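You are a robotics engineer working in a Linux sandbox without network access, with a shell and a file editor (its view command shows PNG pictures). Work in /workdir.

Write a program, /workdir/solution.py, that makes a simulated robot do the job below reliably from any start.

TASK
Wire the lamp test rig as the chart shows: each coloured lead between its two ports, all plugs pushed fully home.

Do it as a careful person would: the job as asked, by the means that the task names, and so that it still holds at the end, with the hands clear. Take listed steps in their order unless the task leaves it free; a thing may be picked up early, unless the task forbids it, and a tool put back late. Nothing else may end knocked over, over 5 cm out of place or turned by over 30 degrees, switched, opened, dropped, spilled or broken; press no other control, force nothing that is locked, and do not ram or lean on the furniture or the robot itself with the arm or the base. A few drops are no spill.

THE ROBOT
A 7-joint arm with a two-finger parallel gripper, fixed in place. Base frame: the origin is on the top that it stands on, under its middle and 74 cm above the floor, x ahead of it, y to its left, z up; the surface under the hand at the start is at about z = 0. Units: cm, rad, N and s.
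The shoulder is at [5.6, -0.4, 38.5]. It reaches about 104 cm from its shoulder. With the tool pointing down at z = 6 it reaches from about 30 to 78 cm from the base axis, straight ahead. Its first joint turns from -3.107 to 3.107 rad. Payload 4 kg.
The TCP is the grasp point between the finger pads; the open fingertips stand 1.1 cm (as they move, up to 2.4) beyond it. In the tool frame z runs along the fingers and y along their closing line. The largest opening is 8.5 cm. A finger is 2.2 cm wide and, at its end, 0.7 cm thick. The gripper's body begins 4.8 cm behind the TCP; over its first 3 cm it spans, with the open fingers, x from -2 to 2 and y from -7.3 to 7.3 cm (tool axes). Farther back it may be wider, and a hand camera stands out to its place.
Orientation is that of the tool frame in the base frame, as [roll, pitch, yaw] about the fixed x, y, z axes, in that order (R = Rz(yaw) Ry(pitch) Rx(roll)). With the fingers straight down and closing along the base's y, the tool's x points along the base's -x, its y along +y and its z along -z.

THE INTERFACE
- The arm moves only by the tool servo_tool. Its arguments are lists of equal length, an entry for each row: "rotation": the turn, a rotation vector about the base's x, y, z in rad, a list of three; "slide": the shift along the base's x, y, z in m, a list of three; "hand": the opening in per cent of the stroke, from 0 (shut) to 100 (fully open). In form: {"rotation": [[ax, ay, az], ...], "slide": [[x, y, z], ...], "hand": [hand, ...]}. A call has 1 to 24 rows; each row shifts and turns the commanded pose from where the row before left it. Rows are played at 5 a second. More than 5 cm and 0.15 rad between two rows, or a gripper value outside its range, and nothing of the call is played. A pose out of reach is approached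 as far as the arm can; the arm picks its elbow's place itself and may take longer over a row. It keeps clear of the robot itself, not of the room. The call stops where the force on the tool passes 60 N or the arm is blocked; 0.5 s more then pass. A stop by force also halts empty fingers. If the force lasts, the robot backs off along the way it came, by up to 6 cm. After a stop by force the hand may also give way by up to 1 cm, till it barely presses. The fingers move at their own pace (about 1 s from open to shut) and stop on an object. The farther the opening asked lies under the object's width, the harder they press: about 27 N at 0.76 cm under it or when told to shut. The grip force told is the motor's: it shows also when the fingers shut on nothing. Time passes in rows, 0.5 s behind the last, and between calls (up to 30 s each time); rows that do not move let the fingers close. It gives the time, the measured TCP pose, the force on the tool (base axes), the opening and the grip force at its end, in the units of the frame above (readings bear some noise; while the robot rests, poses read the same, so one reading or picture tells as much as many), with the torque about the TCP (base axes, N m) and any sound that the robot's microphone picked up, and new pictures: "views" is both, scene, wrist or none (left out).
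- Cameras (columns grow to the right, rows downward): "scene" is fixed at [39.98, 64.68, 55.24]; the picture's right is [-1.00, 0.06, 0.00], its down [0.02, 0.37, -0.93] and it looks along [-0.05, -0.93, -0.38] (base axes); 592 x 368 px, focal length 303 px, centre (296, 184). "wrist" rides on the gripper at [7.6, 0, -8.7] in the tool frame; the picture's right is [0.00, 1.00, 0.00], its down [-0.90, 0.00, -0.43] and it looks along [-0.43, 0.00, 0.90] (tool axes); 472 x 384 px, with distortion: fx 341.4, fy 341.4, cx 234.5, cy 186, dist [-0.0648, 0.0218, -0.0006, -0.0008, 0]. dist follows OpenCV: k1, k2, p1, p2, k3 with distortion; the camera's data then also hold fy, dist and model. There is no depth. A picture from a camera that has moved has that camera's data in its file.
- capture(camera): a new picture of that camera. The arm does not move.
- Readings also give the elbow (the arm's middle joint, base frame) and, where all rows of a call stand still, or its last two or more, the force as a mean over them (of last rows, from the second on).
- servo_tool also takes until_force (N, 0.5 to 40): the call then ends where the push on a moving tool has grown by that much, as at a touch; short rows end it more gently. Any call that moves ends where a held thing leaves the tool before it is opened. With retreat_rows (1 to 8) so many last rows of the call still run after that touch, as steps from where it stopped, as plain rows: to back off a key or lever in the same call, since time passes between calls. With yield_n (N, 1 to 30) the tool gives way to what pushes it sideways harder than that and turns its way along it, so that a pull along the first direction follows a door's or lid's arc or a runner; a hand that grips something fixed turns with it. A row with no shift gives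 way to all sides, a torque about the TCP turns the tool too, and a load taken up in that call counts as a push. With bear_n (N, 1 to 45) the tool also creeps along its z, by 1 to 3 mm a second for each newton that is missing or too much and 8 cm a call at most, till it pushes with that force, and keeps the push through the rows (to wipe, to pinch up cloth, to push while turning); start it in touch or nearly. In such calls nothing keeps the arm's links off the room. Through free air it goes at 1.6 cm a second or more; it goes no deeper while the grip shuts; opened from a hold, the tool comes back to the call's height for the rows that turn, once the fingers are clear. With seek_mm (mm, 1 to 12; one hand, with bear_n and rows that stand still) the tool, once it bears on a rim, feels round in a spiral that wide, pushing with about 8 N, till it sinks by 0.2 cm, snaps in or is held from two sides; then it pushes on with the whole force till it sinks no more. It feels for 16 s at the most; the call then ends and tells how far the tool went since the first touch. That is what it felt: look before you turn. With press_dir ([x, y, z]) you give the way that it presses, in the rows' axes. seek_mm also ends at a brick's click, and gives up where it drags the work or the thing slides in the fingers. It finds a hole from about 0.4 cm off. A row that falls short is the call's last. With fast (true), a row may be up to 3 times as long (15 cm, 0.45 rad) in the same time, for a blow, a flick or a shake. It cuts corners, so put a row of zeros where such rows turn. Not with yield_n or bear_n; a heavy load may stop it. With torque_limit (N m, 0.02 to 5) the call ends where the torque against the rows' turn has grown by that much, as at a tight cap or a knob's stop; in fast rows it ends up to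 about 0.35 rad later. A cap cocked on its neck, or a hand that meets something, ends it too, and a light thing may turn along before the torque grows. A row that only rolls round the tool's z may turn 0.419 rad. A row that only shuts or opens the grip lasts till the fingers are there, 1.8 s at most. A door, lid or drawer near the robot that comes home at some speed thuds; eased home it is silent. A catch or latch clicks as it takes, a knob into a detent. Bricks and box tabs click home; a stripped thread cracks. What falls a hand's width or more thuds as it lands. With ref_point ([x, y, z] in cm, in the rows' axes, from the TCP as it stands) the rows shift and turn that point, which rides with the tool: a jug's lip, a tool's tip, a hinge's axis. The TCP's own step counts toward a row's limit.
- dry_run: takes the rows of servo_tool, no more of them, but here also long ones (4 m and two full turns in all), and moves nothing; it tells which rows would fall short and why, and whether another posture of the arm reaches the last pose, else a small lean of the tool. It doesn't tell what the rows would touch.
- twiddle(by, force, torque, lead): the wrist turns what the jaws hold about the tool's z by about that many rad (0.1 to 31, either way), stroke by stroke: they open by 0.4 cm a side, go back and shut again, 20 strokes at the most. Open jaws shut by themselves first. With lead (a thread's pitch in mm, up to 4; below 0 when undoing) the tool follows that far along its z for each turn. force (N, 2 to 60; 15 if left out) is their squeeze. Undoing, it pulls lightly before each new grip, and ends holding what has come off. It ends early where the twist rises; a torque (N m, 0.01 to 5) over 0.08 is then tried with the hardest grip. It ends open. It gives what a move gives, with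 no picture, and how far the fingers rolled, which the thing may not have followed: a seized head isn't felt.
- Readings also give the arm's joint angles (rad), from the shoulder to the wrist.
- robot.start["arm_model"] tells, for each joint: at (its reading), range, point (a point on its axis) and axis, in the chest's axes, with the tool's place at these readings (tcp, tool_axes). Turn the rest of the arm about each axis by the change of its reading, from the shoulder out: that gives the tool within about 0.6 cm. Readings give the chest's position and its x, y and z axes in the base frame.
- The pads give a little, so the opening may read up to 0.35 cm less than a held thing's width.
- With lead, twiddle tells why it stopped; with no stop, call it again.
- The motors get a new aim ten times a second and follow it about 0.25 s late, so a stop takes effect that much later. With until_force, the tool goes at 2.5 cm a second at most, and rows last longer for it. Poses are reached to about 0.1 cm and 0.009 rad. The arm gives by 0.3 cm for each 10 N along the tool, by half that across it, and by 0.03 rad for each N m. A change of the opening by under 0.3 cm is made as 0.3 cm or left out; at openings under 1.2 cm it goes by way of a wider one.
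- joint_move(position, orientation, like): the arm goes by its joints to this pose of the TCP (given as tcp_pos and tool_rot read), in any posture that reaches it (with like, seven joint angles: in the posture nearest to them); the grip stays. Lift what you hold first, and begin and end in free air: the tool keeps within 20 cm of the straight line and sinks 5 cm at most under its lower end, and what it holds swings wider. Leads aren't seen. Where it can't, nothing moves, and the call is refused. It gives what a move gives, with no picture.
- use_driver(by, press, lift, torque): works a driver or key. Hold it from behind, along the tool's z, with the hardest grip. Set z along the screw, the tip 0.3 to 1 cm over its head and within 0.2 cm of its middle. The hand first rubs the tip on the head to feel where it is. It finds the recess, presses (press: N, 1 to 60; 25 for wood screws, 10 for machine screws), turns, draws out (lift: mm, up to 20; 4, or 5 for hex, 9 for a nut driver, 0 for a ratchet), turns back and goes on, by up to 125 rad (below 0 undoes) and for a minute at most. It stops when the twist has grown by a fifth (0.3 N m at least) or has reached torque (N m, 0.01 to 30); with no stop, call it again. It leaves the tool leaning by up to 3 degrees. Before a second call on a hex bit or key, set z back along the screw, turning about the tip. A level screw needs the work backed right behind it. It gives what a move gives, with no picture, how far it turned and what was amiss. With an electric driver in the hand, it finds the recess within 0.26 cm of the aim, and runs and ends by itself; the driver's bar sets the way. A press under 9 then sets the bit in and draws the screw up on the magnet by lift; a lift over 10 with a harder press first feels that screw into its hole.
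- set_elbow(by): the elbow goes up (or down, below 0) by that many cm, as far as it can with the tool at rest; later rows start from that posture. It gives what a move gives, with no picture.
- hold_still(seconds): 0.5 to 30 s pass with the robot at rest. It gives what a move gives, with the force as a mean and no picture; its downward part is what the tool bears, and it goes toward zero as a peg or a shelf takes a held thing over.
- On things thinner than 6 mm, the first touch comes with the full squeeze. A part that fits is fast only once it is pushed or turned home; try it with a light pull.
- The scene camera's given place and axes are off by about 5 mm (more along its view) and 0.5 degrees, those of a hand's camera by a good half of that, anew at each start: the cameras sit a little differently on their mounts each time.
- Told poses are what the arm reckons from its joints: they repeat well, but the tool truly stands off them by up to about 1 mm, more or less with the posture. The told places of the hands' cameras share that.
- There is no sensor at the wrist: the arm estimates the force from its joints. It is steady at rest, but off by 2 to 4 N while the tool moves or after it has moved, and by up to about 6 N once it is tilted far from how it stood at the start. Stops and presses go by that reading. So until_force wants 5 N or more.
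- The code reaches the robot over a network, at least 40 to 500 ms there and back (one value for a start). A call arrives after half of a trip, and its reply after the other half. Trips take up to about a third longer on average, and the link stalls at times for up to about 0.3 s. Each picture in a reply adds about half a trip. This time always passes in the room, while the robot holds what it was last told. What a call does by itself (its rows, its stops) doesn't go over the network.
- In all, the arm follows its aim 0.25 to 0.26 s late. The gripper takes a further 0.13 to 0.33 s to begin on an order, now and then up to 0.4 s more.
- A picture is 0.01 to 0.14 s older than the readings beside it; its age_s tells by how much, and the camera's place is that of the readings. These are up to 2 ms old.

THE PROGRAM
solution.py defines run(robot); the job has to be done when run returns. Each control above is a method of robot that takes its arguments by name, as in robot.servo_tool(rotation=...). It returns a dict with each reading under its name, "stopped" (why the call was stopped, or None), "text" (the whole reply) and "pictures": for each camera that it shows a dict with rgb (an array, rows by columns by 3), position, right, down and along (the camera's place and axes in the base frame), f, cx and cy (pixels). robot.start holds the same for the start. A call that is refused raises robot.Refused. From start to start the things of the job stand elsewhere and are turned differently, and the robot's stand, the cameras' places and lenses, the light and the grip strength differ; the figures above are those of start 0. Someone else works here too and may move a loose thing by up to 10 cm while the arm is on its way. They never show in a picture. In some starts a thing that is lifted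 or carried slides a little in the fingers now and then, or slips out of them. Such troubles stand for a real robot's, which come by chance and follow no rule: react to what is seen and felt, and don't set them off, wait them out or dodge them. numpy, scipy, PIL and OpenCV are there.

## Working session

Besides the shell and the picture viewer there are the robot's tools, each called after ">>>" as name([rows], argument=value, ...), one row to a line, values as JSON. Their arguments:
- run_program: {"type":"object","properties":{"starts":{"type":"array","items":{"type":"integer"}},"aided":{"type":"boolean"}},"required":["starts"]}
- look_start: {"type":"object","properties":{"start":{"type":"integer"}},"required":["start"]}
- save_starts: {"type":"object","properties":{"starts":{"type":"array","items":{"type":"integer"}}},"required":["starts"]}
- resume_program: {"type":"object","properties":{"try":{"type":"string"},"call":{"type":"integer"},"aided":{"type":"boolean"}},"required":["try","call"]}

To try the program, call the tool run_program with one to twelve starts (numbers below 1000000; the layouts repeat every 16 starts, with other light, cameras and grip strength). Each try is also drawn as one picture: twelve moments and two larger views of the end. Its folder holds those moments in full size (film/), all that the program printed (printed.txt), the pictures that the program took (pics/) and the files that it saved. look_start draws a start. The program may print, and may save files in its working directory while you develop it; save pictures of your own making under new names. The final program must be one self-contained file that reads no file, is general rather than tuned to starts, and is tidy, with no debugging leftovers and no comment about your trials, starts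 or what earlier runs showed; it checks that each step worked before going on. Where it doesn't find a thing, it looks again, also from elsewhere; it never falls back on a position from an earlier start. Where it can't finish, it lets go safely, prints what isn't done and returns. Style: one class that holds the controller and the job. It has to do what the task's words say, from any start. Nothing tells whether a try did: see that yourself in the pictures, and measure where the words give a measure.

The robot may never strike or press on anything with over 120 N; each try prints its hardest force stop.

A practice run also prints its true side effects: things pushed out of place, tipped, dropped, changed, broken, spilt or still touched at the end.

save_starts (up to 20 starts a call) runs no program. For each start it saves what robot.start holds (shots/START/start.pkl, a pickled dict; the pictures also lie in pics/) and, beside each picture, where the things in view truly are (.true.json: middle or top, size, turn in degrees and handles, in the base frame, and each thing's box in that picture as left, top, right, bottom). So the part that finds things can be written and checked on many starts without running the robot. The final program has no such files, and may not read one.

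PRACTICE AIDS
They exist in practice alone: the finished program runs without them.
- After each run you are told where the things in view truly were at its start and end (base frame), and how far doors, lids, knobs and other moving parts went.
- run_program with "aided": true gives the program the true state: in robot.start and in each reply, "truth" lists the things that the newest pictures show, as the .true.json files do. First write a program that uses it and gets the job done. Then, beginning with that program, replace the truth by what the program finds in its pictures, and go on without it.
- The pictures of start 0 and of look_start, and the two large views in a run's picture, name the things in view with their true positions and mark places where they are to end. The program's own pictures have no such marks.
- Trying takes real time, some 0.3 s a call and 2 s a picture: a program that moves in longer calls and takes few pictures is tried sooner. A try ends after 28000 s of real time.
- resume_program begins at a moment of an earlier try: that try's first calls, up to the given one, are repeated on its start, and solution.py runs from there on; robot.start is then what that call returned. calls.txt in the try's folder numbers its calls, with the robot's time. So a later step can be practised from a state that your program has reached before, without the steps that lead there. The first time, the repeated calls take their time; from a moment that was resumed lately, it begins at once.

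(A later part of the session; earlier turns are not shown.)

```bash
cd /workdir && cat src/20_rig.py src/25_ports.py src/30_chart.py src/40_bench.py
```

```text
    # ------------------------------------------------------------------ finding the rig

    @staticmethod
    def top_pattern(cell):
        """Tints of the boxes' tops and the bench around them, with the grid's coordinates."""
        xs = np.arange(-BOX_DEPTH - 1.6, 2.0, cell)
        ys = np.arange(-RIG_END - 1.2, RIG_END + 1.3, cell)
        x, y = np.meshgrid(xs, ys, indexing="ij")
        pattern = np.tile(np.float32(WOOD_TINT), x.shape + (1,))
        for box, tint in enumerate(BOX_TINTS):
            pattern[(abs(y - (box - 2) * BOX_PITCH) < BOX_PITCH / 2) & (abs(x + BOX_DEPTH / 2) < BOX_DEPTH / 2)] = tint
        pattern[(abs(y) < 2.6) & (abs(x + 4.2) < 2.2)] = (0.0, -0.05, 0.35)
        return cv2.GaussianBlur(pattern, (0, 0), 0.7), xs[0], ys[0]

    def match_top(self, view, reach, angles, cell):
        """For each angle the best fit of the rig's top within reach of the frame's origin: (score, place, angle)."""
        features = tints(view.rgb)
        features[..., 2] = 0.5 * (features[..., 2] - np.percentile(features[..., 2], 65))
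        features = cv2.GaussianBlur(features, (0, 0), 0.8) - np.float32(WOOD_TINT)
        pattern, x0, y0 = self.top_pattern(cell)
        rows = np.arange(x0 - reach, 2.0 + reach, cell)
        columns = np.arange(y0 - reach, -y0 + reach, cell)
        fits = []
        for angle in angles:
            axes = turn_z(angle)
            top = sample(view, features, grid(BOX_TOP * EZ, axes[:, 0], axes[:, 1], rows, columns))
            top += np.random.default_rng(0).normal(0, 0.02, top.shape).astype(np.float32)
            _, score, _, (column, row) = cv2.minMaxLoc(cv2.matchTemplate(top, pattern, cv2.TM_CCOEFF_NORMED))
            fits.append((score, axes @ [rows[row] - x0, columns[column] - y0, 0], angle))
        return sorted(fits, key=lambda fit: -fit[0])

    def shift_frame(self, place, angle):
        self.origin = self.origin + turn_z(self.heading) @ place
        self.heading += angle

    def spot_rig(self, view):
        """Search a whole picture for the rig; sets the frame and gives the match's score."""
        self.origin, self.heading = np.zeros(3), 0.0
        _, place, angle = self.match_top(self.place_view(view), 85, np.arange(-np.pi, np.pi, 0.09), 0.8)[0]
        self.shift_frame(place, angle)
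        return self.settle_rig(view)

    def settle_rig(self, view):
        score, place, angle = self.match_top(self.place_view(view), 4, np.linspace(-0.1, 0.1, 21), 0.2)[0]
        self.shift_frame(place, angle)
        return score

    def views_around(self):
        """The scene camera's view, then those of the hand camera as it turns round on the spot."""
        yield self.make_view(self.robot.start["pictures"]["scene"], on_hand=False)
        for turn in (0, 0.9, 1.8, 2.7, -0.9, -1.8, -2.7):
            place = self.pose()[:3]
            self.move([*place, self.outward(place) + turn, 0.15, 0], rest=2)
            yield self.picture()

    def find_rig(self):
        """Set the frame to the rig and confirm it from straight above; False if the rig is nowhere to be seen."""
        overview = np.array([6.0, 0, TOP_HEIGHT, 0, 0, 0])
        self.move(self.pose() + [0, 0, max(TOP_HEIGHT - self.pose()[2], 0), 0, 0, 0])
        for view in self.views_around():
            score = self.spot_rig(view)
            self.log("spot", score)
            if score > 0.45 and self.reachable(overview) and self.swing(overview):
                score = self.settle_rig(self.look(overview))
                self.log("settle", score)
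                if score > 0.68:
                    return True
        return False

    def find_ports(self, view, reach):
        """Pixels of the ports that show clearly within reach of where they are expected, by port number."""
        cell, found = 0.06, {}
        rows, columns = np.arange(-reach - 1.5, reach + 1.5, cell), np.arange(-RIG_END - 3, RIG_END + 3, cell)
        panel = grid(PORT_Z * EZ, EZ, EY, rows, columns)
        shade = sample(view, np.log(view.rgb[..., 1].astype(np.float32) + 20), panel, outside=4.5)
        shade += np.random.default_rng(0).normal(0, 0.02, shade.shape).astype(np.float32)
        radius = np.hypot(*np.mgrid[-20:21, -20:21]) * cell
        disc = cv2.GaussianBlur(np.float32(radius > PORT_RADIUS), (0, 0), 1.5)
        ring = np.float32((radius > 0.45) & (radius < 1.2))
        match = np.pad(np.nan_to_num(cv2.matchTemplate(shade, disc, cv2.TM_CCOEFF_NORMED, mask=ring)), 20)
        for port, y in enumerate(PORT_Y):
            near = (abs(rows) < reach)[:, None] & (abs(columns - y) < min(reach, 2.0))
            row, column = np.unravel_index(np.argmax(match * near), match.shape)
            patch = match[row - 1:row + 2, column - 1:column + 2]
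            if patch.size == 9 and patch.max() == match[row, column] > 0.75:
                point = panel[row, column] + cell * (vertex(patch[:, 1]) * EZ + vertex(patch[1]) * EY)
                outline = project(view, point + PORT_RADIUS * np.array([EY, -EY, EZ, -EZ]))
                if np.all((outline > 2) & (outline < np.array(view.rgb.shape[1::-1]) - 3)):
                    found[port] = project(view, point)
        return found

    def fit_rig(self, sightings):
        """Fit the rig's place and the hand camera's mount to the ports seen; gives the typical miss in pixels."""
        def misses(values):
            self.origin, self.heading, self.mount = np.array([*values[:2], 0]), values[2], values[3:]
            errors = [project(self.place_view(view), [0, PORT_Y[port], PORT_Z]) - pixel for view, port, pixel in sightings]
            return np.concatenate([np.ravel(errors) / 0.4, self.mount / MOUNT_DOUBT])

        start = np.array([*self.origin[:2], self.heading, *self.mount])
        best = least_squares(misses, start, x_scale=[1, 1, 0.05, *MOUNT_DOUBT], loss="soft_l1")
        return 0.4 * np.median(abs(misses(best.x)[:2 * len(sightings)]))

    def calibrate(self):
        """Sight the ports from several sides to measure the rig's place and the camera's mount."""
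        sightings = []
        for y, distance, yaw, slant in ((0, 33, 0, 0.62), (0, 20, 0, 0.7), (-13, 20, 0, 0.7), (-11, 23, 0.7, 0.75),
                                        (13, 20, 0, 0.7), (11, 23, -0.7, 0.75)):
            self.move(self.vantage(np.array([0, y, PORT_Z]), distance, yaw, slant, rise=0.05), rest=2)
            view = self.picture()
            found = self.find_ports(view, 2.0 if len(sightings) < 12 else 1.0)
            sightings += [(view, port, pixel) for port, pixel in found.items()]
            miss = self.fit_rig(sightings) if len(sightings) >= 4 else np.inf
        return len(sightings) >= 20 and miss < 0.5

    # ------------------------------------------------------------------ reading the chart

    @staticmethod
    def chart_ports(ink):
        """Centres and radius of the chart's row of ten port discs, supply first, or None."""
        depth = cv2.distanceTransform(np.uint8(ink > 0.33), cv2.DIST_L2, 5)
        count, _, stats, centres = cv2.connectedComponentsWithStats(np.uint8(depth > 3.6))
        width, height, area = stats[1:, 2], stats[1:, 3], stats[1:, 4]
        discs = centres[1:][(area >= 3) & (np.maximum(width, height) < np.minimum(1.8 * np.minimum(width, height) + 1, 18))]
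        for last in discs:
            for first in discs[discs[:, 0] > last[0] + 200]:
                along = (last - first) / np.linalg.norm(last - first)
                row = discs[abs((discs - first) @ [along[1], -along[0]]) < 4]
                row = row[np.argsort(-row[:, 0])]
                gaps = np.linalg.norm(np.diff(row, axis=0), axis=1)
                if len(row) == len(PORT_Y) and gaps.max() < 1.6 * gaps.min():
                    return row, np.median([depth[round(v), round(u)] for u, v in row]) + 0.5
        return None

    def read_chart(self, view):
        """The two ports of each lead, from the colour of the line that leaves each disc; None if unclear."""
        paper = cv2.blur(cv2.morphologyEx(view.rgb, cv2.MORPH_CLOSE, np.ones((31, 31))), (15, 15))
        share = (view.rgb.astype(np.float32) + 6) / (paper.astype(np.float32) + 6)
        ink = 1 - share.min(-1)
        row = self.chart_ports(ink)
        if row is None:
            return None
        centres, radius = row
        across = (centres[0] - centres[-1]) / np.linalg.norm(centres[0] - centres[-1])
        up = np.array([across[1], -across[0]])
        chart, names = {}, list(CHART_TINTS)
        for port, centre in enumerate(centres):
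            lines = []
            for height in np.linspace(1.4, 3.0, 9) * radius:
                u, v = np.round(centre + height * (up + np.linspace(-0.7, 0.7, 41)[:, None] * across)).astype(int).T
                u, v = np.clip(u, 0, ink.shape[1] - 1), np.clip(v, 0, ink.shape[0] - 1)
                darkest = np.argmax(ink[v, u])
                lines.append(share[v[darkest], u[darkest]])
            red, green, blue = np.median(lines, axis=0)
            tint = np.log([red / green, blue / green])
            if min(red, green, blue) > 0.7:
                return None
            chart.setdefault(min(names, key=lambda name: np.linalg.norm(tint - CHART_TINTS[name])), []).append(port)
        return chart if sorted(map(len, chart.values())) == [2] * len(names) else None

    def learn_chart(self):
        for x, y, pitch in ((-8, 0, 0.4), (-8, -6, 0.4), (-8, 6, 0.4), (-4, 0, 0.4), (-11, 0, 0.5), (-11, 0, 0.3)):
            self.chart = self.read_chart(self.look([x, y, TOP_HEIGHT, 0, pitch, 0])) or {}
            if self.chart:
                return True
        return False

    # ------------------------------------------------------------------ finding plugs and cables

    def covered(self, view, ports):
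        """Mask of the picture's parts that show the fingers, the rig or the plugs in these ports."""
        mask = np.zeros(view.rgb.shape[:2], np.uint8)
        blocks = [((-BOX_DEPTH - 1, -RIG_END - 0.2, 0), (0.1, RIG_END + 0.2, BOX_TOP + 0.2))]
        blocks += [((0, PORT_Y[port] - 0.8, PORT_Z - 0.8), (4.0, PORT_Y[port] + 0.8, PORT_Z + 0.8)) for port in ports]
        for low, high in blocks:
            for y in np.arange(low[1], high[1], 2.0):
                corners = np.array([(a, b, c) for a in (low[0], high[0]) for b in (y, min(y + 2, high[1]))
                                    for c in (low[2], high[2])])
                if np.all((corners - view.position) @ view.axes[:, 2] > 1):
                    cv2.fillConvexPoly(mask, cv2.convexHull(np.int32(project(view, corners))), 1)
        pose = self.from_base(*view.tcp)
        mask[int(project(view, pose[:3] + tool_axes(*pose[3:]) @ [1.3, 0, 0])[1]):] = 1
        return mask

    def map_bench(self, view, height=PLUG_RADIUS):
        """Plan view of the bench: how much each cell looks like each lead, where bulky things are, what is seen."""
        cells = grid([*MAP_CORNER, height], EX, EY, *(np.arange(size) * CELL for size in MAP_SHAPE))
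        covered = sample(view, np.float32(self.covered(view, self.filled if height < PORT_Z else ())), cells, outside=2.0)
        seen, framed = covered == 0, cv2.erode(np.uint8(covered <= 1), np.ones((51, 51)), borderValue=0) > 0
        tint = sample(view, tints(cv2.GaussianBlur(view.rgb, (0, 0), 0.6)), cells)
        middle = seen & (cells[..., 0] > 0) & (cells[..., 0] < BENCH_EDGE) & (abs(cells[..., 1]) < RIG_END + 2)
        if middle.sum() > 4000:
            self.wood = np.median(tint[middle], axis=0)
        warm, cool, light = np.moveaxis(tint - self.wood, -1, 0)
        darkness = -light - backdrop(-light, seen, 2.6)
        colours = {"red": ramp(warm, 0.18, 0.4) * ramp(cool, -0.2, -0.05),
                   "yellow": ramp(-cool, 0.2, 0.45) * ramp(warm, -0.25, -0.1),
                   "green": ramp(-warm, 0.2, 0.42) * ramp(-cool, -0.2, -0.08),
                   "blue": ramp(cool, 0.33, 0.45) * ramp(cool - backdrop(cool, seen, 2.6), 0.1, 0.2)}
        plain = 1 - np.max(list(colours.values()), axis=0)
        colours = {name: share + plain * (fill_gaps(share, 0.7) - share) for name, share in colours.items()}
        hued = cv2.dilate(np.max(list(colours.values()), axis=0), np.ones((5, 5)))
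        dark = ramp(darkness + 2 * np.minimum(cool, 0.25), 0.45, 0.7) * ramp(darkness, 0.1, 0.25) * (1 - hued)
        colours["black"] = np.maximum(dark, fill_gaps(dark, 0.9) * ramp(cool, 0.1, 0.2) * (1 - hued))
        grey = ramp(cool, 0.15, 0.25) * ramp(warm, -0.42, -0.32)
        solid = np.max([colours["red"], colours["yellow"], grey, ramp(-light, 0.5, 0.7) * ramp(cool, 0.1, 0.2)], axis=0)
        solid = fill_gaps(solid * (seen & (cells[..., 0] < BENCH_EDGE)), 0.55)
        sighted = np.maximum(cv2.blur(np.float32(seen), (47, 47)), 0.5)
        cores = seen & (cv2.blur(solid, (47, 47)) > 0.78 * sighted)
        bulky = (cv2.dilate(np.uint8(cores), np.ones((57, 57))) > 0) & (solid + colours["blue"] > 0.1)
        return SimpleNamespace(colours={name: np.float32(share * (seen & ~bulky)) for name, share in colours.items()},
                               seen=seen, framed=framed, bulky=bulky, cells=cells, view=view)

    @staticmethod
    def plug_pattern():
        """Weights for a plug that points along the rows: its parts count for it, the same colour beside it against."""
        along, across = np.mgrid[-50:51, -16:17] * CELL
        across = abs(across)
        body = (abs(along) < BODY / 2) & (across < PLUG_RADIUS)
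        sleeve = (along <= -BODY / 2) & (along > -2.4) & (across < 0.35)
        cable = (along <= -2.4) & (across < 0.22)
        beside = (abs(along) < 2.3) & (across < 1.15) & ~body & ~sleeve & ((across > 0.25) | (along < 0))
        ahead = (along > 2.9) & (across < 0.5)
        parts = ((body, 0.62), (sleeve, 0.2), (cable, 0.18), (beside, -0.7), (ahead, -0.12))
        return cv2.GaussianBlur(np.float32(sum(weight * part / part.sum() for part, weight in parts)), (0, 0), 0.8)

    def find_plugs(self, plan, colour, region):
        """Loose plugs of a colour in a region: each with the body's middle, the direction of its cable and a score."""
        own, pattern, plugs = plan.colours[colour], self.plug_pattern(), []
        others = np.max([share for name, share in plan.colours.items() if name != colour], axis=0)
        evidence = np.maximum(own, 0.35 * np.maximum(others, np.float32(~plan.seen)))
        bulk = cv2.blur(own, (13, 13)) * region
        for _ in range(14):
            _, peak, _, spot = cv2.minMaxLoc(bulk)
            if peak < 0.55:
                break
            cv2.circle(bulk, spot, round(1.3 / CELL), 0, -1)

            def fit(angle):
                c, s = np.cos(angle), np.sin(angle)
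                turn = np.array([[c, s], [-s, c]])
                patch = cv2.warpAffine(evidence, np.c_[turn, spot - turn @ [26, 66]], (53, 133),
                                       flags=cv2.INTER_LINEAR | cv2.WARP_INVERSE_MAP)
                _, score, _, corner = cv2.minMaxLoc(cv2.matchTemplate(patch, pattern, cv2.TM_CCORR))
                return score, angle, (spot + turn @ (np.array(corner) - [10, 16]))[::-1]

            rough = max(map(fit, np.arange(0, 2 * np.pi, 0.13)), key=lambda f: f[0])
            score, angle, cell = max(map(fit, rough[1] + np.linspace(-0.12, 0.12, 13)), key=lambda f: f[0])
            place = np.array([*(MAP_CORNER + cell * CELL), PLUG_RADIUS])
            if score > 0.62:
                plugs.append(SimpleNamespace(colour=colour, place=place, yaw=wrap(angle + np.pi), tilt=0.0,
                                             radius=PLUG_RADIUS, score=score))
        return plugs

    def scan(self, view, earlier=None, focus=None):
        """Plan view with its loose plugs, best first. An earlier one fills its gaps; a focus narrows the search."""
        plan, known = self.map_bench(view), []
        region = plan.framed & (focus is None or np.linalg.norm(plan.cells - focus, axis=-1) < 8)
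        if earlier is not None:
            plan.bulky |= earlier.bulky
            plan.colours = {name: np.where(plan.seen, share, earlier.colours[name]) * ~plan.bulky
                            for name, share in plan.colours.items()}
            plan.seen |= earlier.seen
            known = [plug for plug in earlier.plugs if focus is None or np.linalg.norm(plug.place - focus) > 3]
        plan.plugs = []
        for colour in self.chart:
            wanted, ends = len(self.open_ports(colour)), []
            found = self.find_plugs(plan, colour, region) if wanted else []
            for plug in sorted(found + [plug for plug in known if plug.colour == colour], key=lambda plug: -plug.score):
                if len(ends) < wanted and all(np.linalg.norm(plug.place - end.place) > 2.0 for end in ends):
                    ends.append(plug)
            plan.plugs += ends
        return plan

    def shows(self, plan, colour, place, yaw):
        """Whether a plan view has a plug's colour at its place, as far as that place is in sight."""
        offset = (plan.cells - place) @ turn_z(yaw)
        body = plan.seen & (abs(offset[..., 0]) < BODY / 2) & (abs(offset[..., 1]) < PLUG_RADIUS)
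        others = np.max([share for name, share in plan.colours.items() if name != colour], axis=0)
        own, bare = plan.colours[colour][body].sum(), (1 - others)[body].sum()
        self.log("   there", own / max(bare, 1), body.sum())
        return bare < 100 or own > 0.45 * bare
```

```bash
cd /workdir && cat src/45_measure.py src/50_grasp.py src/60_handle.py
```

```text
    # ------------------------------------------------------------------ measuring a plug from close by

    @staticmethod
    def edge_matcher(view, frame):
        """A function that tells how well plugs (rows of x, y, z, yaw, pitch, roll in a frame) lie on the view's edges."""
        x, radius, angle = np.moveaxis([pair for line in PLUG_LINES for pair in zip(line, line[1:])], -1, 0)
        side = np.stack([x, radius * np.sin(np.radians(angle)), radius * np.cos(np.radians(angle))], -1)
        edges = np.concatenate([side, side * [1, -1, 1]])
        zoom = 3
        fine = cv2.resize(view.rgb.astype(np.float32), None, fx=zoom, fy=zoom, interpolation=cv2.INTER_CUBIC)
        fine = cv2.GaussianBlur(fine, (0, 0), zoom / 2)
        slopes = [cv2.Sobel(fine, -1, *order, scale=zoom / 8) for order in ((0, 1), (1, 0))]

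        def match(plugs):
            points = np.einsum("nij,ekj->neki", Rotation.from_euler("ZYX", plugs[:, 3:]).as_matrix(), edges)
            pixels = project(view, frame[:3] + (points + plugs[:, None, None, :3]) @ hand_axes(*frame[3:]).T)
            start, run = pixels[:, :, 0], pixels[:, :, 1] - pixels[:, :, 0]
            normal = run * [1, -1] / (np.linalg.norm(run, axis=-1, keepdims=True) + 1e-9)
            contrast = 0
            for share in np.linspace(0.12, 0.88, 6):
                spots = np.float32((start + share * run + 0.5) * zoom - 0.5)
                contrast += sum(cv2.remap(slope, spots, None, cv2.INTER_LINEAR) * normal[..., k, None]
                                for k, slope in enumerate(slopes))
            return np.log1p(np.linalg.norm(contrast, axis=-1) / 6).mean(axis=1)

        return match

    def measure_held(self, expected, belief):
        """Place and turn of the held plug in the hand's frame, or None; belief favours likely ones a little."""
        match = self.edge_matcher(self.picture(), self.pose())
        spread = np.array([1.0, 0.25, 0.9, 0.06, 0.36, 0.5])
        plugs = expected + np.array(list(product(np.arange(-0.9, 0.91, 0.05), np.arange(-0.16, 0.17, 0.08),
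                                                 (-0.4, 0, 0.4), [0], np.arange(-0.32, 0.33, 0.04), [0])))
        scores, dice = match(plugs), np.random.default_rng(0)
        plugs = plugs[np.argsort(-scores - belief(plugs))[:8]].repeat(100, axis=0)
        plugs += dice.normal(size=plugs.shape) * [0.06, 0.03, 0.1, 0.01, 0.02, 0.12]
        for _ in range(10):
            best = plugs[np.argsort((plugs[:, 3] / 0.2) ** 2 - match(plugs) - belief(plugs))[:50]]
            held = best.mean(axis=0)
            plugs = np.clip(dice.multivariate_normal(held, 1.8 * np.cov(best.T), 300), expected - spread, expected + spread)
        self.log("   held", held, "margin", match(held[None])[0] - np.median(scores), self.held_truth(held))
        return held if match(held[None])[0] > np.median(scores) + 0.55 else None

    def measure_taken(self, plug):
        """The same for a plug that has just been gripped: most likely it rests on the bench as it was seen."""
        pose = self.pose()
        axes = hand_axes(*pose[3:])
        expected = np.array([*((plug.place - pose[:3]) @ axes * [1, 0, 1]), 0, plug.tilt - pose[4], 0])

        def belief(plugs):
            tilt, change = plugs[:, 4] + pose[4], plugs - expected
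            underside = pose[2] + plugs[:, :3] @ axes[2] - PLUG_RADIUS * np.cos(tilt) - 1.3 * abs(np.sin(tilt))
            return (0.08 * bump(underside / 0.1) + 0.02 * bump(change[:, 4] / 0.05) - 0.8 * change[:, 4] ** 2
                    - 0.15 * change[:, 0] ** 2)

        return self.measure_held(expected, belief)

    def measure_carried(self, held):
        """The same for a plug that has been measured before: most likely it has not slid since."""
        def belief(plugs):
            change = np.linalg.norm((plugs - held) * [1, 0, 1, 0, 2, 0], axis=1)
            return 0.1 * bump(change / 0.1) - 0.1 * change ** 2

        return self.measure_held(held * [1, 0, 1, 0, 1, 1], belief) if self.holds(PLUG_RADIUS) else None

    # ------------------------------------------------------------------ planning a grasp

    def fixed_points(self, plan=None):
        """Points on all that the hand must not touch: the rig, the plugs in it and bulky things on the bench."""
        along, back = np.arange(-RIG_END, RIG_END + 0.1, 0.5), np.arange(-BOX_DEPTH, 0, 0.5)
        heights = np.linspace(0.3, BOX_TOP + 0.3, 8)
        parts = [grid(0 * EX, EY, EZ, along, heights), grid(heights[-1] * EZ, EX, EY, back[::3], along[::2]),
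                 grid(RIG_END * EY, EX, EZ, back, heights), grid(-RIG_END * EY, EX, EZ, back, heights),
                 grid((BOX_TOP + 2.4) * EZ, EX, EY, [-5, -3], along[::2])]
        for port, height in product(self.filled, (-PLUG_RADIUS, PLUG_RADIUS)):
            parts.append(grid([0, PORT_Y[port], PORT_Z + height], EX, EY, [0.5, 1.5, 2.5, 3.2], [-0.65, 0.65]))
            parts.append(grid([0, PORT_Y[port], PORT_Z + height / 2], EX, EY, [4, 5], [0]))
        if plan is not None:
            spots = plan.cells[::6, ::6][plan.bulky[::6, ::6]]
            parts += [spots, spots + 3 * EZ]
        return np.concatenate([part.reshape(-1, 3) for part in parts])

    @staticmethod
    def loose_points(plan, target):
        """Points on the leads other than the target: all of them, and those that stand higher than a cable."""
        offset = plan.cells - target.place
        along, across = offset @ level(target.yaw), abs(offset @ level(target.yaw + np.pi / 2))
        is_plug = target.radius == PLUG_RADIUS
        itself = (abs(along) < 3.6) & (across < target.radius + 0.45)
        body = (abs(along) < BODY / 2) & (across < target.radius - 0.2)
        every, high = np.zeros((2, *MAP_SHAPE), bool)
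        for colour, share in plan.colours.items():
            mask = (share > 0.6) & (plan.cells[..., 0] < BENCH_EDGE)
            if colour == target.colour:
                mask &= ~itself
            elif colour == "black":
                mask &= ~(is_plug & (along < -1) & (along > -3.4) & (across < 0.4))
            mask = cv2.morphologyEx(np.uint8(mask), cv2.MORPH_OPEN, np.ones((3, 3)))
            every |= mask > 0
            high |= cv2.morphologyEx(mask, cv2.MORPH_OPEN, np.ones((10, 10))) > 0
            high |= (mask > 0) & (cv2.dilate(np.uint8(body & (mask > 0)), np.ones((45, 45))) > 0)
        plugs = [grid(plug.place, level(plug.yaw), level(plug.yaw + np.pi / 2), np.arange(-2.8, 2.3, 0.3), [-0.2, 0.2])
                 for plug in plan.plugs if plug is not target]
        return [np.concatenate([plan.cells[::2, ::2][mask[::2, ::2]], np.reshape(plugs, (-1, 3))]) * [1, 1, 0]
                for mask in (every, high)]

    @staticmethod
    def grasp_pose(target, shift, turn, pitch, roll, opening, floor):
        """The pose that has the target between the pads and the fingertips floor above the bench, and its depth."""
        axes = tool_axes(target.yaw + turn, pitch, roll)
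        lowest = 1.1 * abs(axes[2, 0]) + (opening / 2 + 0.72) * abs(axes[2, 1])
        depth = (floor + lowest - target.radius) / axes[2, 2]
        middle = target.place * [1, 1, 0] + target.radius * EZ + shift * level(target.yaw)
        return np.array([*(middle + depth * axes[:, 2]), target.yaw + turn, pitch, roll]), depth

    def best_grasp(self, plan, target, options, least_depth, accept=lambda grasp: True):
        """The first of the options (shift, turn, pitch, roll, opening, floor) that is in reach and touches nothing."""
        near = lambda points, reach: points[np.linalg.norm((points - target.place)[:, :2], axis=1) < reach]
        shoulders = [grid(plug.place + 0.25 * EZ, level(plug.yaw), level(plug.yaw + np.pi / 2), [-1, 0, 1], [-0.25, 0.25])
                     for plug in plan.plugs if plug is not target]
        fixed = near(np.concatenate([self.fixed_points(plan), np.reshape(shoulders, (-1, 3))]), 18)
        every, high = (near(points, 5) for points in self.loose_points(plan, target))
        for option in options:
            pose, depth = self.grasp_pose(target, *option)
            opening, floor = option[4:]
            if depth < least_depth or any(np.linalg.norm(pose[:2] - failed[:2]) < 0.45 for failed in self.failed_grasps):
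                continue
            if clearance(pose, opening, fixed) < 0.3 or not self.reachable(pose):
                continue
            shadow = np.array([*pose[:2], 0, pose[3], 0, 0])
            if clearance(shadow, opening, (high if floor > 2 * CABLE_RADIUS else every) + 0.1 * EZ) < -0.05:
                continue
            grasp = SimpleNamespace(target=target, option=option, pose=pose, opening=opening, depth=depth)
            if accept(grasp):
                return grasp
        return None

    def can_plug(self, port, held):
        """Whether a plug that sits like this in the hand can be pushed home in the port."""
        return (-1.05 < held[0] < 0.5 and held[2] > 0.08 and self.reachable(self.socket_pose(port, held, 2.0))
                and clearance(self.socket_pose(port, held, -PIN), READY_OPENING, self.fixed_points()) > 0.12)

    def plugging_grasp(self, plan, plug, port):
        """A firm grasp with which the plug can be pushed into the port."""
        def fits(grasp):
            place = (plug.place + 0.15 * level(plug.yaw) - grasp.pose[:3]) @ hand_axes(*grasp.pose[3:])
            return self.can_plug(port, np.array([*place, 0, plug.tilt - grasp.pose[4], 0]))

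        pitches = plug.tilt + np.array([0.04, 0.12, -0.06, 0.2, 0.28, 0.35])
        options = sorted(product((0.45, 0.75), (0.0,), pitches, np.linspace(-0.24, 0.24, 13), (2.3, 1.9), (0.1, 0.43)),
                         key=lambda o: o[0] + abs(o[2] - plug.tilt) + 1.5 * abs(o[3]) - 0.2 * o[4] + 2 * o[5])
        return self.best_grasp(plan, plug, options, 0.15, fits)

    def shifting_grasp(self, plan, plug):
        """Any grasp that will do to carry the plug to a better spot."""
        options = sorted(product((0, 0.6, -0.6, 1.2, -1.2, 1.7, -1.7), (0.0, np.pi), (0, 0.15, -0.15, 0.3, -0.3),
                                 np.linspace(-0.28, 0.28, 9), (2.3, 1.8), (0.08, 0.46)),
                         key=lambda o: 0.3 * abs(o[0]) + 0.05 * o[1] + abs(o[2]) + 1.5 * abs(o[3]) - 0.1 * o[4] + o[5])
        return self.best_grasp(plan, plug, options, 0.15)

    @staticmethod
    def cable_pieces(plan, plug):
        """Follow the plug's cable in steps of 1 cm; the pieces that can be seen, each with its length from the plug."""
        spots = plan.cells[(plan.colours[plug.colour] > 0.6) & (plan.cells[..., 0] < BENCH_EDGE - 1)][:, :2]
        place, heading, pieces = plug.place[:2] + 2.4 * level(plug.yaw)[:2], plug.yaw, []
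        for length in range(1, 19):
            ahead = spots - place
            ahead = ahead[(abs(np.linalg.norm(ahead, axis=1) - 1) < 0.15) & (ahead @ level(heading)[:2] > 0.75)]
            if len(ahead) > 3:
                heading = np.arctan2(*ahead.mean(axis=0)[::-1])
            place = place + level(heading)[:2]
            if len(ahead) > 3:
                pieces.append(SimpleNamespace(colour=plug.colour, place=np.array([*place, CABLE_RADIUS]), yaw=heading,
                                              radius=CABLE_RADIUS, length=length))
        return pieces

    def cable_grasp(self, plan, plug):
        """A pinch on the plug's cable, as near to the plug as there is room, else where it lies over other cables."""
        pieces = self.cable_pieces(plan, plug)
        for floor in (0.02, 0.42):
            options = sorted(((0.0, flip + skew, pitch, 0.0, 1.5 + 2.2 * abs(np.tan(skew)), floor) for flip, skew, pitch
                              in product((0, np.pi), (0, 0.3, -0.3, 0.6, -0.6), (0, 0.12, -0.12, 0.24, -0.24))),
                             key=lambda o: 0.02 * abs(o[1]) + abs(o[2]) + 0.2 * o[4])
            for piece in pieces:
                grasp = self.best_grasp(plan, piece, options, -0.08 - floor)
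                if grasp:
                    return grasp
        return None

    def rolling_pose(self, plan, plug):
        """Where the shut fingertips can rest on a plug to roll it away from the rig, or None."""
        fixed = self.fixed_points(plan)
        for ahead, pitch in product(np.arange(-0.7, 0.8, 0.2), (0.0, 0.1, 0.2, 0.3)):
            pose = np.array([*(plug.place + ahead * EX + (PLUG_RADIUS - ahead * pitch) * EZ), 0, pitch, 0])
            if plug.place[0] < 5 and clearance(pose, 0.0, fixed) > 0.3 and self.reachable(pose):
                return pose
        return None

    def anchor(self, colour):
        """Where the cable leaves the lead's plug that is in the rig already, or None."""
        return next((np.array([BODY + 1, PORT_Y[port], PORT_Z]) for port, lead in self.filled.items() if lead == colour), None)

    def pulling_goal(self, plan, plug, piece):
        """Where to draw a pinched piece of cable: onward and to the bench's middle, but not into a wired lead."""
        goal, anchor = piece.place + 6 * level(piece.yaw) + (5 if plug.place[0] < 12 else -6) * EX, self.anchor(plug.colour)
        goal = np.clip(goal, [9, -RIG_END + 2, 0], [BENCH_EDGE - 3, RIG_END - 2, 0])
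        if anchor is not None:
            goal = anchor + (goal - anchor) * min(1, (CABLE_LENGTH - 4 - piece.length) / np.linalg.norm(goal - anchor))
        wired = [plan.cells[plan.colours[lead] > 0.6] for lead in set(self.filled.values()) - {plug.colour}]
        return next((point for point in np.linspace(piece.place, goal, 16)[5:]
                     if any(np.any(np.linalg.norm((cells - point)[:, :2], axis=1) < 1.8) for cells in wired)), goal)

    def parking_spot(self, plan, plug):
        """A free place near the plug, within its cable's reach, where it can be taken from straight above."""
        every, high = (points + EZ for points in self.loose_points(plan, plug))
        fixed, anchor = self.fixed_points(plan), self.anchor(plug.colour)
        yaw = self.outward(plug.place) + np.clip(wrap(plug.yaw - self.outward(plug.place)), -2.2, 2.2)

        def merit(pose):
            distance = np.linalg.norm((pose[:3] - plug.place)[:2])
            span = 0 if anchor is None else np.linalg.norm(pose[:3] + 2.4 * level(yaw) - anchor)
            room = sum(weight * min(clearance(pose + [*(k * level(yaw)), 0, 0, 0], 1.0, points), 0.7)
                       for k in (-0.8, 1.0) for weight, points in ((0.4, every), (1.0, high)))
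            return (room - 2 * max(1.5 - clearance(pose, READY_OPENING, fixed), 0) - 0.08 * distance
                    - max(2.5 - distance, 0) - max(span - CABLE_LENGTH + 5, 0))

        spots = (np.array([x, y, 0, yaw, 0, 0])
                 for x, y in product(np.arange(6, BENCH_EDGE - 3, 0.5), np.arange(-RIG_END - 1, RIG_END + 2, 1.0)))
        return max((pose for pose in spots if self.stretch(pose) < MAX_STRETCH - 1), key=merit)

    # ------------------------------------------------------------------ taking and putting down

    @staticmethod
    def backed(pose, distance):
        """The pose drawn back along the fingers."""
        return pose + [*(distance * hand_axes(*pose[3:])[:, 2]), 0, 0, 0]

    def take(self, grasp):
        """Look once more, reach down and close on the target; True if it is held."""
        target, pose = grasp.target, grasp.pose
        self.opening = grasp.opening
        ready = self.creep(self.backed(pose, 7.5), rest=2)
        if ready and target.radius == PLUG_RADIUS:
            ready = self.shows(self.map_bench(self.picture()), target.colour, target.place, target.yaw)
        if ready:
            if self.creep(self.backed(pose, 1.5), force=7, step=1.0, rest=1):
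                self.move(pose, step=0.25, until_force=6, rest=1)
            self.log("short", self.pose()[2] - pose[2])
            if self.pose()[2] < pose[2] + 0.5 + max(grasp.depth, 0):
                self.grip(0.0)
                self.log("grip", self.pose() - pose, self.reading["grip_width"], self.reading["grip_force"])
                if self.holds(target.radius):
                    return True
            self.log("take failed", self.pose()[2] - pose[2], self.reading["grip_width"])
            self.let_go(grasp.opening)
        self.log("no take")
        self.failed_grasps.append(pose)
        return False

    def pick_up(self, plan, grasp, port):
        """Take a plug; gives the grasp that holds it and its place in the hand, each None if there is none.

        Where its cable props it up at a slant that does not suit the port, it is taken again by a hand at that slant."""
        plug, (shift, turn) = grasp.target, grasp.option[:2]
        if not self.take(grasp):
            return None, None
        held = self.measure_taken(plug) if turn == 0 and abs(shift) < 1 else None
        if held is not None and plug.tilt == 0 and not self.can_plug(port, held):
            plug.tilt = held[4] + self.pose()[4]
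            better = self.plugging_grasp(plan, plug, port) if abs(plug.tilt) > 0.1 else None
            if better:
                self.log("regrasp", plug.tilt, np.array(better.option))
                self.let_go(grasp.opening)
                return self.pick_up(plan, better, port)
        return grasp, held

    def holds(self, radius):
        width = self.reading["grip_width"]
        return 1.0 < width < 1.5 if radius == PLUG_RADIUS else 0.06 < width < 0.6

    def let_go(self, opening=READY_OPENING):
        self.grip(opening)
        self.lift(max(self.pose()[2] + 4, CARRY_HEIGHT))

    def lift(self, height):
        pose = self.pose()
        return self.creep(self.backed(pose, (height - pose[2]) / hand_axes(*pose[3:])[2, 2]), step=1.0)

    def put_down(self, grasp, spot):
        """Lay what is held on the bench, its middle at spot (x, y, z, yaw), and let go."""
        shift, turn, pitch = grasp.option[:3]
        there = SimpleNamespace(place=spot[:3], yaw=spot[3], radius=grasp.target.radius)
        pose, depth = self.grasp_pose(there, shift, np.pi * (turn > np.pi / 2), pitch, 0.0, 1.4, 0.1)
        pose[2] += max(depth - grasp.depth, 0)
        if not self.creep([*pose[:2], max(self.pose()[2], pose[2] + 2), *pose[3:]], step=1.0):
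            here = self.pose()
            pose = np.array([*here[:2], pose[2] + 0.3, *here[3:]])
        if clearance(pose, READY_OPENING, self.fixed_points()) > 0.2:
            self.creep(pose + [0, 0, 1.2, 0, 0, 0], force=7, step=1.0) and self.move(pose, step=0.3, until_force=6)
        self.let_go()

    def park(self, plan, grasp):
        """Carry the held plug to a better spot."""
        spot = self.parking_spot(plan, grasp.target)
        self.log("park", spot)
        self.lift(CARRY_HEIGHT if self.pose()[0] > 5 or self.pose()[2] > 3 else 2.0)
        if self.holds(PLUG_RADIUS):
            self.put_down(grasp, spot)
        else:
            self.log("fell")
            self.failed_grasps.append(grasp.pose)
            self.let_go()

    def pull_cable(self, plan, plug):
        """Draw a plug that cannot be taken into the open by its cable; False if there is no room to pinch it."""
        grasp = self.cable_grasp(plan, plug)
        if grasp is None:
            return False
        piece, goal = grasp.target, self.pulling_goal(plan, plug, grasp.target)
        self.log("pull", piece.place, piece.length, np.array(grasp.option), goal)
        if self.take(grasp):
            self.lift(2.0)
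            yaw = np.arctan2(*(goal - plug.place)[1::-1])
            self.put_down(grasp, np.array([*goal, piece.yaw + np.clip(wrap(yaw - piece.yaw), -0.8, 0.8)]))
        return True

    def roll_out(self, plan, plug):
        """Roll a plug away from the rig under the shut fingertips; False if there is no room for that."""
        pose = self.rolling_pose(plan, plug)
        if pose is None:
            return False
        self.log("roll", pose)
        self.opening = 0.0
        if self.creep(self.backed(pose, 7.0)) and self.creep(self.backed(pose, 0.8), force=7, step=1.0, rest=1):
            self.move(pose, step=0.2, until_force=5)
            self.move(self.pose() + [2 * (plug.place[0] - pose[0] + 1.1), 0, 0, 0, 0, 0], step=0.2, bear_n=6)
            self.log("rolled", self.pose(), self.reading["force"])
        self.lift(CARRY_HEIGHT)
        return True
```

```bash
cd /workdir && cat src/70_insert.py src/80_job.py src/dev_run.py
```

```text
    # ------------------------------------------------------------------ plugging in

    @staticmethod
    def socket_pose(port, held, gap):
        """The pose that has the held plug level and its pin's tip gap in front of a port."""
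        middle = np.array([gap + PIN + BODY / 2, PORT_Y[port], PORT_Z])
        turn = -held[3], -held[4], 0.0
        return np.array([*(middle - hand_axes(*turn) @ held[:3]), *turn])

    def give(self, point, force):
        """Shift of a point and turn of the tool, in the base frame, as the joints yield to a force there."""
        pivots, axes, _ = self.linkage(self.reading["joint angles"])
        jacobian = np.c_[np.cross(axes, point - pivots) / 100, axes].T
        twist = jacobian @ (JOINT_GIVE * (force @ jacobian[:3]))
        return 100 * twist[:3], twist[3:]

    def press(self, line, held, force, rock=True):
        """Push along the port's axis with about this force, aiming off by as much as the arm will yield.

        Rocking the plug a little about its pin keeps the pin from wedging."""
        place, axes = self.to_base(np.array([self.pose()[0], *line[1:]]))
        inward = -turn_z(self.heading) @ EX
        pin = place + axes @ (FINGERS_DOWN @ held[:3] + TIP * EZ) + inward * (BODY / 2 + PIN / 2)
        shift, turn = self.give(pin, force * inward)
        leans = np.array([0.025 * EZ, 0.04 * np.cross(EZ, inward)])
        leans = [0 * EZ, *np.repeat([*leans, *-leans], 2 if rock else 0, axis=0), 0 * EZ]
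        turns = Rotation.from_rotvec(turn + leans).as_matrix()
        self.play([(pin + shift + turn @ (place - pin), turn @ axes) for turn in turns], rest=2)
        return self.reading["force"] @ -inward

    def feel_for_hole(self, port, held):
        """Let the pin find the hole by touch; gives the plug's place in the hand, corrected by where the hole was."""
        self.aim = self.tcp_pose()
        self.play([self.aim], rest=2, bear_n=9, seek_mm=5, press_dir=(-turn_z(self.heading) @ EX).tolist())
        self.aim, pose = self.tcp_pose(), self.pose()
        plug = Rotation.from_euler("ZYX", held[3:]).as_matrix()
        pin = pose[:3] + hand_axes(*pose[3:]) @ (held[:3] - (BODY / 2 + PIN - 0.4) * plug[:, 0])
        self.log("seek", pin - [0, PORT_Y[port], PORT_Z], self.reading["stopped"])
        return held + [*(plug @ [0, PORT_Y[port] - pin[1], PORT_Z - pin[2]]), 0, 0, 0]

    def push_home(self, port, held):
        """Push harder and harder until the plug snaps home; True if it does."""
        line, self.heard = self.socket_pose(port, held, 0.0), ""
        self.trace = []  # log
        for force in (6, 9, 12, 15, 18, 21, 24, 27):
            felt = self.press(line, held, force, rock=force > 6)
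            depth = line[0] - self.pose()[0]
            self.trace.append(f"{force}:{felt:.0f}/{depth:.2f}")  # log
            if "snap" in self.heard or felt > 21 or depth > PIN + 0.3 or (force >= 12 and depth < 0.4):
                break
        home = "snap" in self.heard
        if home:
            self.press(line, held, 15)
        self.log(" ".join(self.trace), self.pose() - line, self.reading["force"])
        self.press(line, held, 0, rock=False)
        self.log("HOME" if home else "MISS", self.pose() - line, self.reading["force"])
        return home

    def leave_port(self):
        self.grip(READY_OPENING)
        self.move(self.pose() + [0.8, 0, 0, 0, 0, 0], step=0.4, until_force=9)
        self.let_go()

    def plug_in(self, port, held):
        """Carry the held plug to its port, push it home and let go; False if it is not home."""
        front = self.socket_pose(port, held, 2.0)
        if not (self.lift(CARRY_HEIGHT) and self.creep([*front[:2], CARRY_HEIGHT, *front[3:]], step=1.0)):
            return False
        self.creep(front, step=0.8, rest=2)
        for attempt in range(3):
            held = self.measure_carried(held)
            if held is None or not self.can_plug(port, held):
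                return False
            self.creep(self.socket_pose(port, held, 0.6), step=0.5, rest=2)
            self.move(self.socket_pose(port, held, -0.3), step=0.15, until_force=6, rest=2)
            if attempt:
                held = self.feel_for_hole(port, held)
            if self.push_home(port, held):
                self.leave_port()
                return True
            self.move(self.socket_pose(port, held, 2.0), step=0.3, until_force=30, rest=2)
        return False

    def seize(self, port, gap):
        """Grip a plug that stands out of its port by gap; gives its place in the hand, or None."""
        held = np.array([-0.4, 0, 0.45, 0, -0.04, 0])
        pose = self.socket_pose(port, held, gap - PIN)
        self.opening = READY_OPENING
        if self.visit(self.backed(pose, 1.8), rest=1):
            self.move(pose, step=0.25, until_force=6, rest=1)
        short = self.pose()[2] - pose[2]
        if short < 0.4:
            self.grip(0.0)
        return held - [0, 0, short, 0, 0, 0] if short < 0.4 and self.holds(PLUG_RADIUS) else None

    def reseat(self, port, gap):
        self.log("reseat", port, gap)
        held = self.seize(port, gap)
        if held is not None:
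            self.push_home(port, held)
        self.leave_port()

    def lay_anew(self, plan, colour):
        """Draw a half-wired lead from its port, lift it free of the others and lay it along the front of the bench."""
        port = next(port for port in self.chart[colour] if port in self.filled)
        self.log("anew", colour, port)
        held = self.seize(port, 0.0)
        if held is None or not self.move(self.socket_pose(port, held, 1.5), step=0.3, until_force=30):
            self.leave_port()
            return
        del self.filled[port]
        plug = SimpleNamespace(colour=colour, place=np.array([16.5, -20, PLUG_RADIUS]), yaw=np.pi / 2, radius=PLUG_RADIUS)
        if self.lift(CARRY_HEIGHT) and self.creep([16.5, 0, CABLE_LENGTH + 2, plug.yaw, 0, 0]):
            self.creep([*plug.place[:2], CARRY_HEIGHT, plug.yaw, 0, 0])
        self.park(plan, SimpleNamespace(target=plug, option=(-held[0], 0, 0), pose=self.pose(), depth=held[2]))

    def inspect(self, ports):
        """Look at the plugs in these ports: how far each stands out. Those that are not there are struck off."""
        gaps = np.arange(-0.3, 1.5, 0.03)
        scores, votes = {port: 0 for port in ports}, {port: [] for port in ports}
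        for y in BOX_PITCH * np.arange(-2, 3):
            near = [port for port in ports if abs(PORT_Y[port] - y) < 0.8 * BOX_PITCH]
            if not near:
                continue
            view = self.look(self.vantage(np.array([2.0, y, PORT_Z]), 25, 0, 0.3))
            self.log("inspect")
            match, plan = self.edge_matcher(view, np.zeros(6)), self.map_bench(view, PORT_Z)
            for port in near:
                plugs = np.array(list(product(gaps + PORT_RIM + BODY / 2, PORT_Y[port] + np.array([-0.05, 0, 0.05]),
                                              [PORT_Z], [0], [0], (-0.3, -0.1, 0.1, 0.3))))
                scores[port] += match(plugs).reshape(len(gaps), -1).max(axis=1)
                votes[port].append(self.shows(plan, self.filled[port], [2.0, PORT_Y[port], PORT_Z], 0.0))
        for port in ports:
            if not any(votes[port]):
                self.log("absent", port)
                del self.filled[port]
        self.log("gaps", {port: round(float(gaps[np.argmax(scores[port])]), 2) for port in ports})
        return {port: gaps[np.argmax(scores[port])] for port in ports if port in self.filled}

    # ------------------------------------------------------------------ the job

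    def open_ports(self, colour):
        return [port for port in self.chart[colour] if port not in self.filled]

    def survey(self):
        """Plan view of the bench with its loose plugs; while some are missing, it looks from more places."""
        plan = None
        for x, y, distance, slant in ((10, 0, 48, 0.08), (5, -12, 32, 0.5), (5, 12, 32, 0.5),
                                      (12, -22, 38, 0), (12, 22, 38, 0)):
            pose = self.vantage(np.array([x, y, 0.0]), distance, 0, slant)
            if plan is None or self.reachable(pose):
                plan = self.scan(self.look(pose), plan)
            if len(plan.plugs) + len(self.filled) == len(PORT_Y):
                break
        return plan

    def choose(self, plan):
        """The next plug and its port: finish a begun lead, else clear the bench from the rig outward."""
        def urgency(plug):
            first, second = self.chart[plug.colour]
            long_loop = abs(PORT_Y[first] - PORT_Y[second]) < 10 and plug.place[0] > 6
            begun = len(self.open_ports(plug.colour)) == 1
            return plug.place[0] + 10 * long_loop - 30 * begun + 5 * max(self.setbacks[plug.colour] - 2, 0)

        colour = min(plan.plugs, key=urgency).colour
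        ports = self.open_ports(colour)
        ends = sorted((plug for plug in plan.plugs if plug.colour == colour), key=lambda plug: plug.place[1])
        if len(ends) == 1:
            return ends[0], min(ports, key=lambda port: abs(PORT_Y[port] - ends[0].place[1]))
        ease = [2 if self.plugging_grasp(plan, end, port) else 1 if self.shifting_grasp(plan, end)
                else 0 if self.rolling_pose(plan, end) is not None else -1 for end, port in zip(ends, ports)]

        def merit(k):
            """The easier end, or one out of reach that would stay there; drag the other along only if that does it good."""
            spans = [np.linalg.norm(end.place[:2] - [8, PORT_Y[port]]) for end, port in zip(ends, ports[::-1])]
            if ease[k] < 1 and self.stretch(np.array([*ends[k].place, 0, 0, 0])) > MAX_STRETCH and spans[k] < CABLE_LENGTH:
                return np.inf
            narrow = PORT_Y[ports[1]] - PORT_Y[ports[0]] < 10
            return 15 * ease[k] + (spans[1 - k] if ease[1 - k] < 2 or narrow else -spans[1 - k])

        k = (max((0, 1), key=merit) + self.setbacks[colour] // PATIENCE) % 2
        return ends[k], ports[k]

    def close_in(self, wide, plug):
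        """Plan view from close above a plug, from several sides if need be, and the plug in it; None if it is gone."""
        for yaw, slant in ((self.outward(plug.place), 0.0), (0.0, 0.35), (plug.yaw, 0.3)):
            pose = self.vantage(plug.place, 24, yaw, slant)
            if slant == 0 or self.reachable(pose):
                plan = self.scan(self.look(pose), wide, plug.place)
                for other in plan.plugs:
                    if other.colour == plug.colour and np.linalg.norm(other.place - plug.place) < 3:
                        return plan, other
        return plan, plug if self.shows(plan, plug.colour, plug.place, plug.yaw) else None

    def advance(self, wide):
        """Put one plug into its port, or else move it to where it can be taken better."""
        plug, port = self.choose(wide)
        self.setbacks[plug.colour] += 1
        plan, plug = self.close_in(wide, plug)
        if plug is None:
            self.log("lost")
            return
        self.log("==", plug.colour, port, plug.place, plug.yaw, plug.score)
        grasp = self.plugging_grasp(plan, plug, port) or self.shifting_grasp(plan, plug)
        if grasp is None:
            if not (self.pull_cable(plan, plug) or self.roll_out(plan, plug)):
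                self.log("stuck")
                self.setbacks[plug.colour] += PATIENCE - 1
                self.failed_grasps = []
            return
        self.log("grasp", np.array(grasp.option), grasp.depth)
        grasp, held = self.pick_up(plan, grasp, port)
        if grasp is None:
            return
        if held is None or not self.can_plug(port, held):
            self.park(plan, grasp)
        elif self.plug_in(port, held):
            self.filled[port] = plug.colour
        elif self.holds(PLUG_RADIUS):
            self.park(plan, grasp)
        else:  # The plug has left the fingers, and may be hanging in its port.
            self.log("dropped", self.pose(), self.reading["grip_width"])
            self.let_go()
            self.filled[port] = plug.colour
            self.secure([port])
        if port in self.filled:
            self.setbacks, self.failed_grasps = dict.fromkeys(self.chart, 0), []

    def secure(self, ports):
        """Check the plugs in these ports, and push home any that stand out."""
        for pushes in range(4):
            gaps = self.inspect([port for port in ports if port in self.filled])
            self.proud = [port for port, gap in gaps.items() if gap > MAX_GAP]
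            if pushes == 3 or not self.proud:
                break
            for port in self.proud:
                self.reseat(port, gaps[port])

    def wire(self):
        """Plug in whatever lies loose until all ports are filled and checked, or nothing more can be done."""
        self.grip(READY_OPENING)
        for _ in range(MAX_STEPS):
            plan, count = self.survey(), len(self.filled)
            begun = [colour for colour in self.chart if len(self.open_ports(colour)) == 1]
            stuck = [colour for colour in begun if self.setbacks[colour] >= PATIENCE]
            if stuck:
                self.lay_anew(plan, stuck[0])
                self.setbacks[stuck[0]], self.failed_grasps = 0, []
            elif plan.plugs:
                self.advance(plan)
            else:
                self.secure(list(self.filled))
                if len(self.filled) == len(PORT_Y) or (len(self.filled) == count and not begun):
                    return
                if len(self.filled) == count:
                    self.setbacks[begun[0]] = PATIENCE
        self.secure(list(self.filled))

    def withdraw(self):
        """Lay down whatever is still held, and take the hand clear."""
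        if self.opening == 0 and self.holds(PLUG_RADIUS):
            self.creep(self.pose() * [1, 1, 0, 1, 1, 1] + [0, 0, 0.4, 0, 0, 0], force=7, step=1.0)
            self.let_go()
        self.rise(CLEAR_HEIGHT + 6)

    def report(self):
        faults = [f"the {colour} lead is not in {PORT_NAMES[port]}" for colour in self.chart for port in self.open_ports(colour)]
        faults += [f"the plug in {PORT_NAMES[port]} is not fully home" for port in self.proud]
        if self.chart and not faults:
            print("Done: all leads are wired as the chart shows, and all plugs are home.")
        else:
            print("Not done:", "; ".join(faults) or "no lead is wired")

    def run(self):
        try:
            if not self.find_rig():
                print("The rig was not found.")
            elif not self.learn_chart():
                print("The chart could not be read.")
            elif not any(self.calibrate() for _ in range(2)):
                print("The ports could not be measured.")
            else:
                self.wire()
        except self.robot.Refused as refusal:
            print("The arm refused a move:", refusal)
        self.withdraw()
        self.log("filled", self.filled)
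        self.report()

    def log(self, *a):
        s = " ".join(f"{x:.2f}" if isinstance(x, (float, np.floating)) else str(x) for x in a)
        with open("log.txt", "a") as f: f.write(f"[{self.reading['t']:.0f} #{len(VIEWS)}] {s}\n")
        pass

    def held_truth(self, held):
        T = self.reading.get("truth")
        if not T: return ""
        T = T["things"] if isinstance(T, dict) else T
        place, axes = self.tcp_pose()
        P = [(FINGERS_DOWN @ (axes.T @ (np.array(t["centre"]) - place) - TIP * EZ), t) for t in T if "banana" in t["name"]]
        if not P: return ""
        p, t = min(P, key=lambda x: np.linalg.norm(x[0]))
        c = held[:3] + Rotation.from_euler('ZYX', held[3:]).apply([-.3, 0, 0])
        return f"err {c - p} tilt {np.degrees(-held[4] - self.pose()[4]):.1f} vs {90 - t['tilt']}"


import pickle, traceback
np.set_printoptions(precision=2, suppress=True, linewidth=200)
VIEWS = []
_make = Wiring.make_view
def _spy(self, picture, on_hand=True):
    v = _make(self, picture, on_hand); v.truth = self.reading.get("truth"); v.filled = dict(self.filled); v.t = self.reading["t"]; VIEWS.append(v); return v
Wiring.make_view = _spy
_play = Wiring.play
def _spy2(self, *a, **k):
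    ok = _play(self, *a, **k)
    if not ok: self.log("   STOP", self.reading["stopped"][:90], self.pose(), self.reading["force"])
    return ok
Wiring.play = _spy2
def run(robot):
    w = Wiring(robot)
    try:
        w.run()
    finally:
        pickle.dump(dict(V=VIEWS, origin=w.origin, heading=w.heading, mount=w.mount, chart=w.chart, start={k: v for k, v in robot.start.items() if k != "pictures"}), open("data.pkl", "wb"))
```

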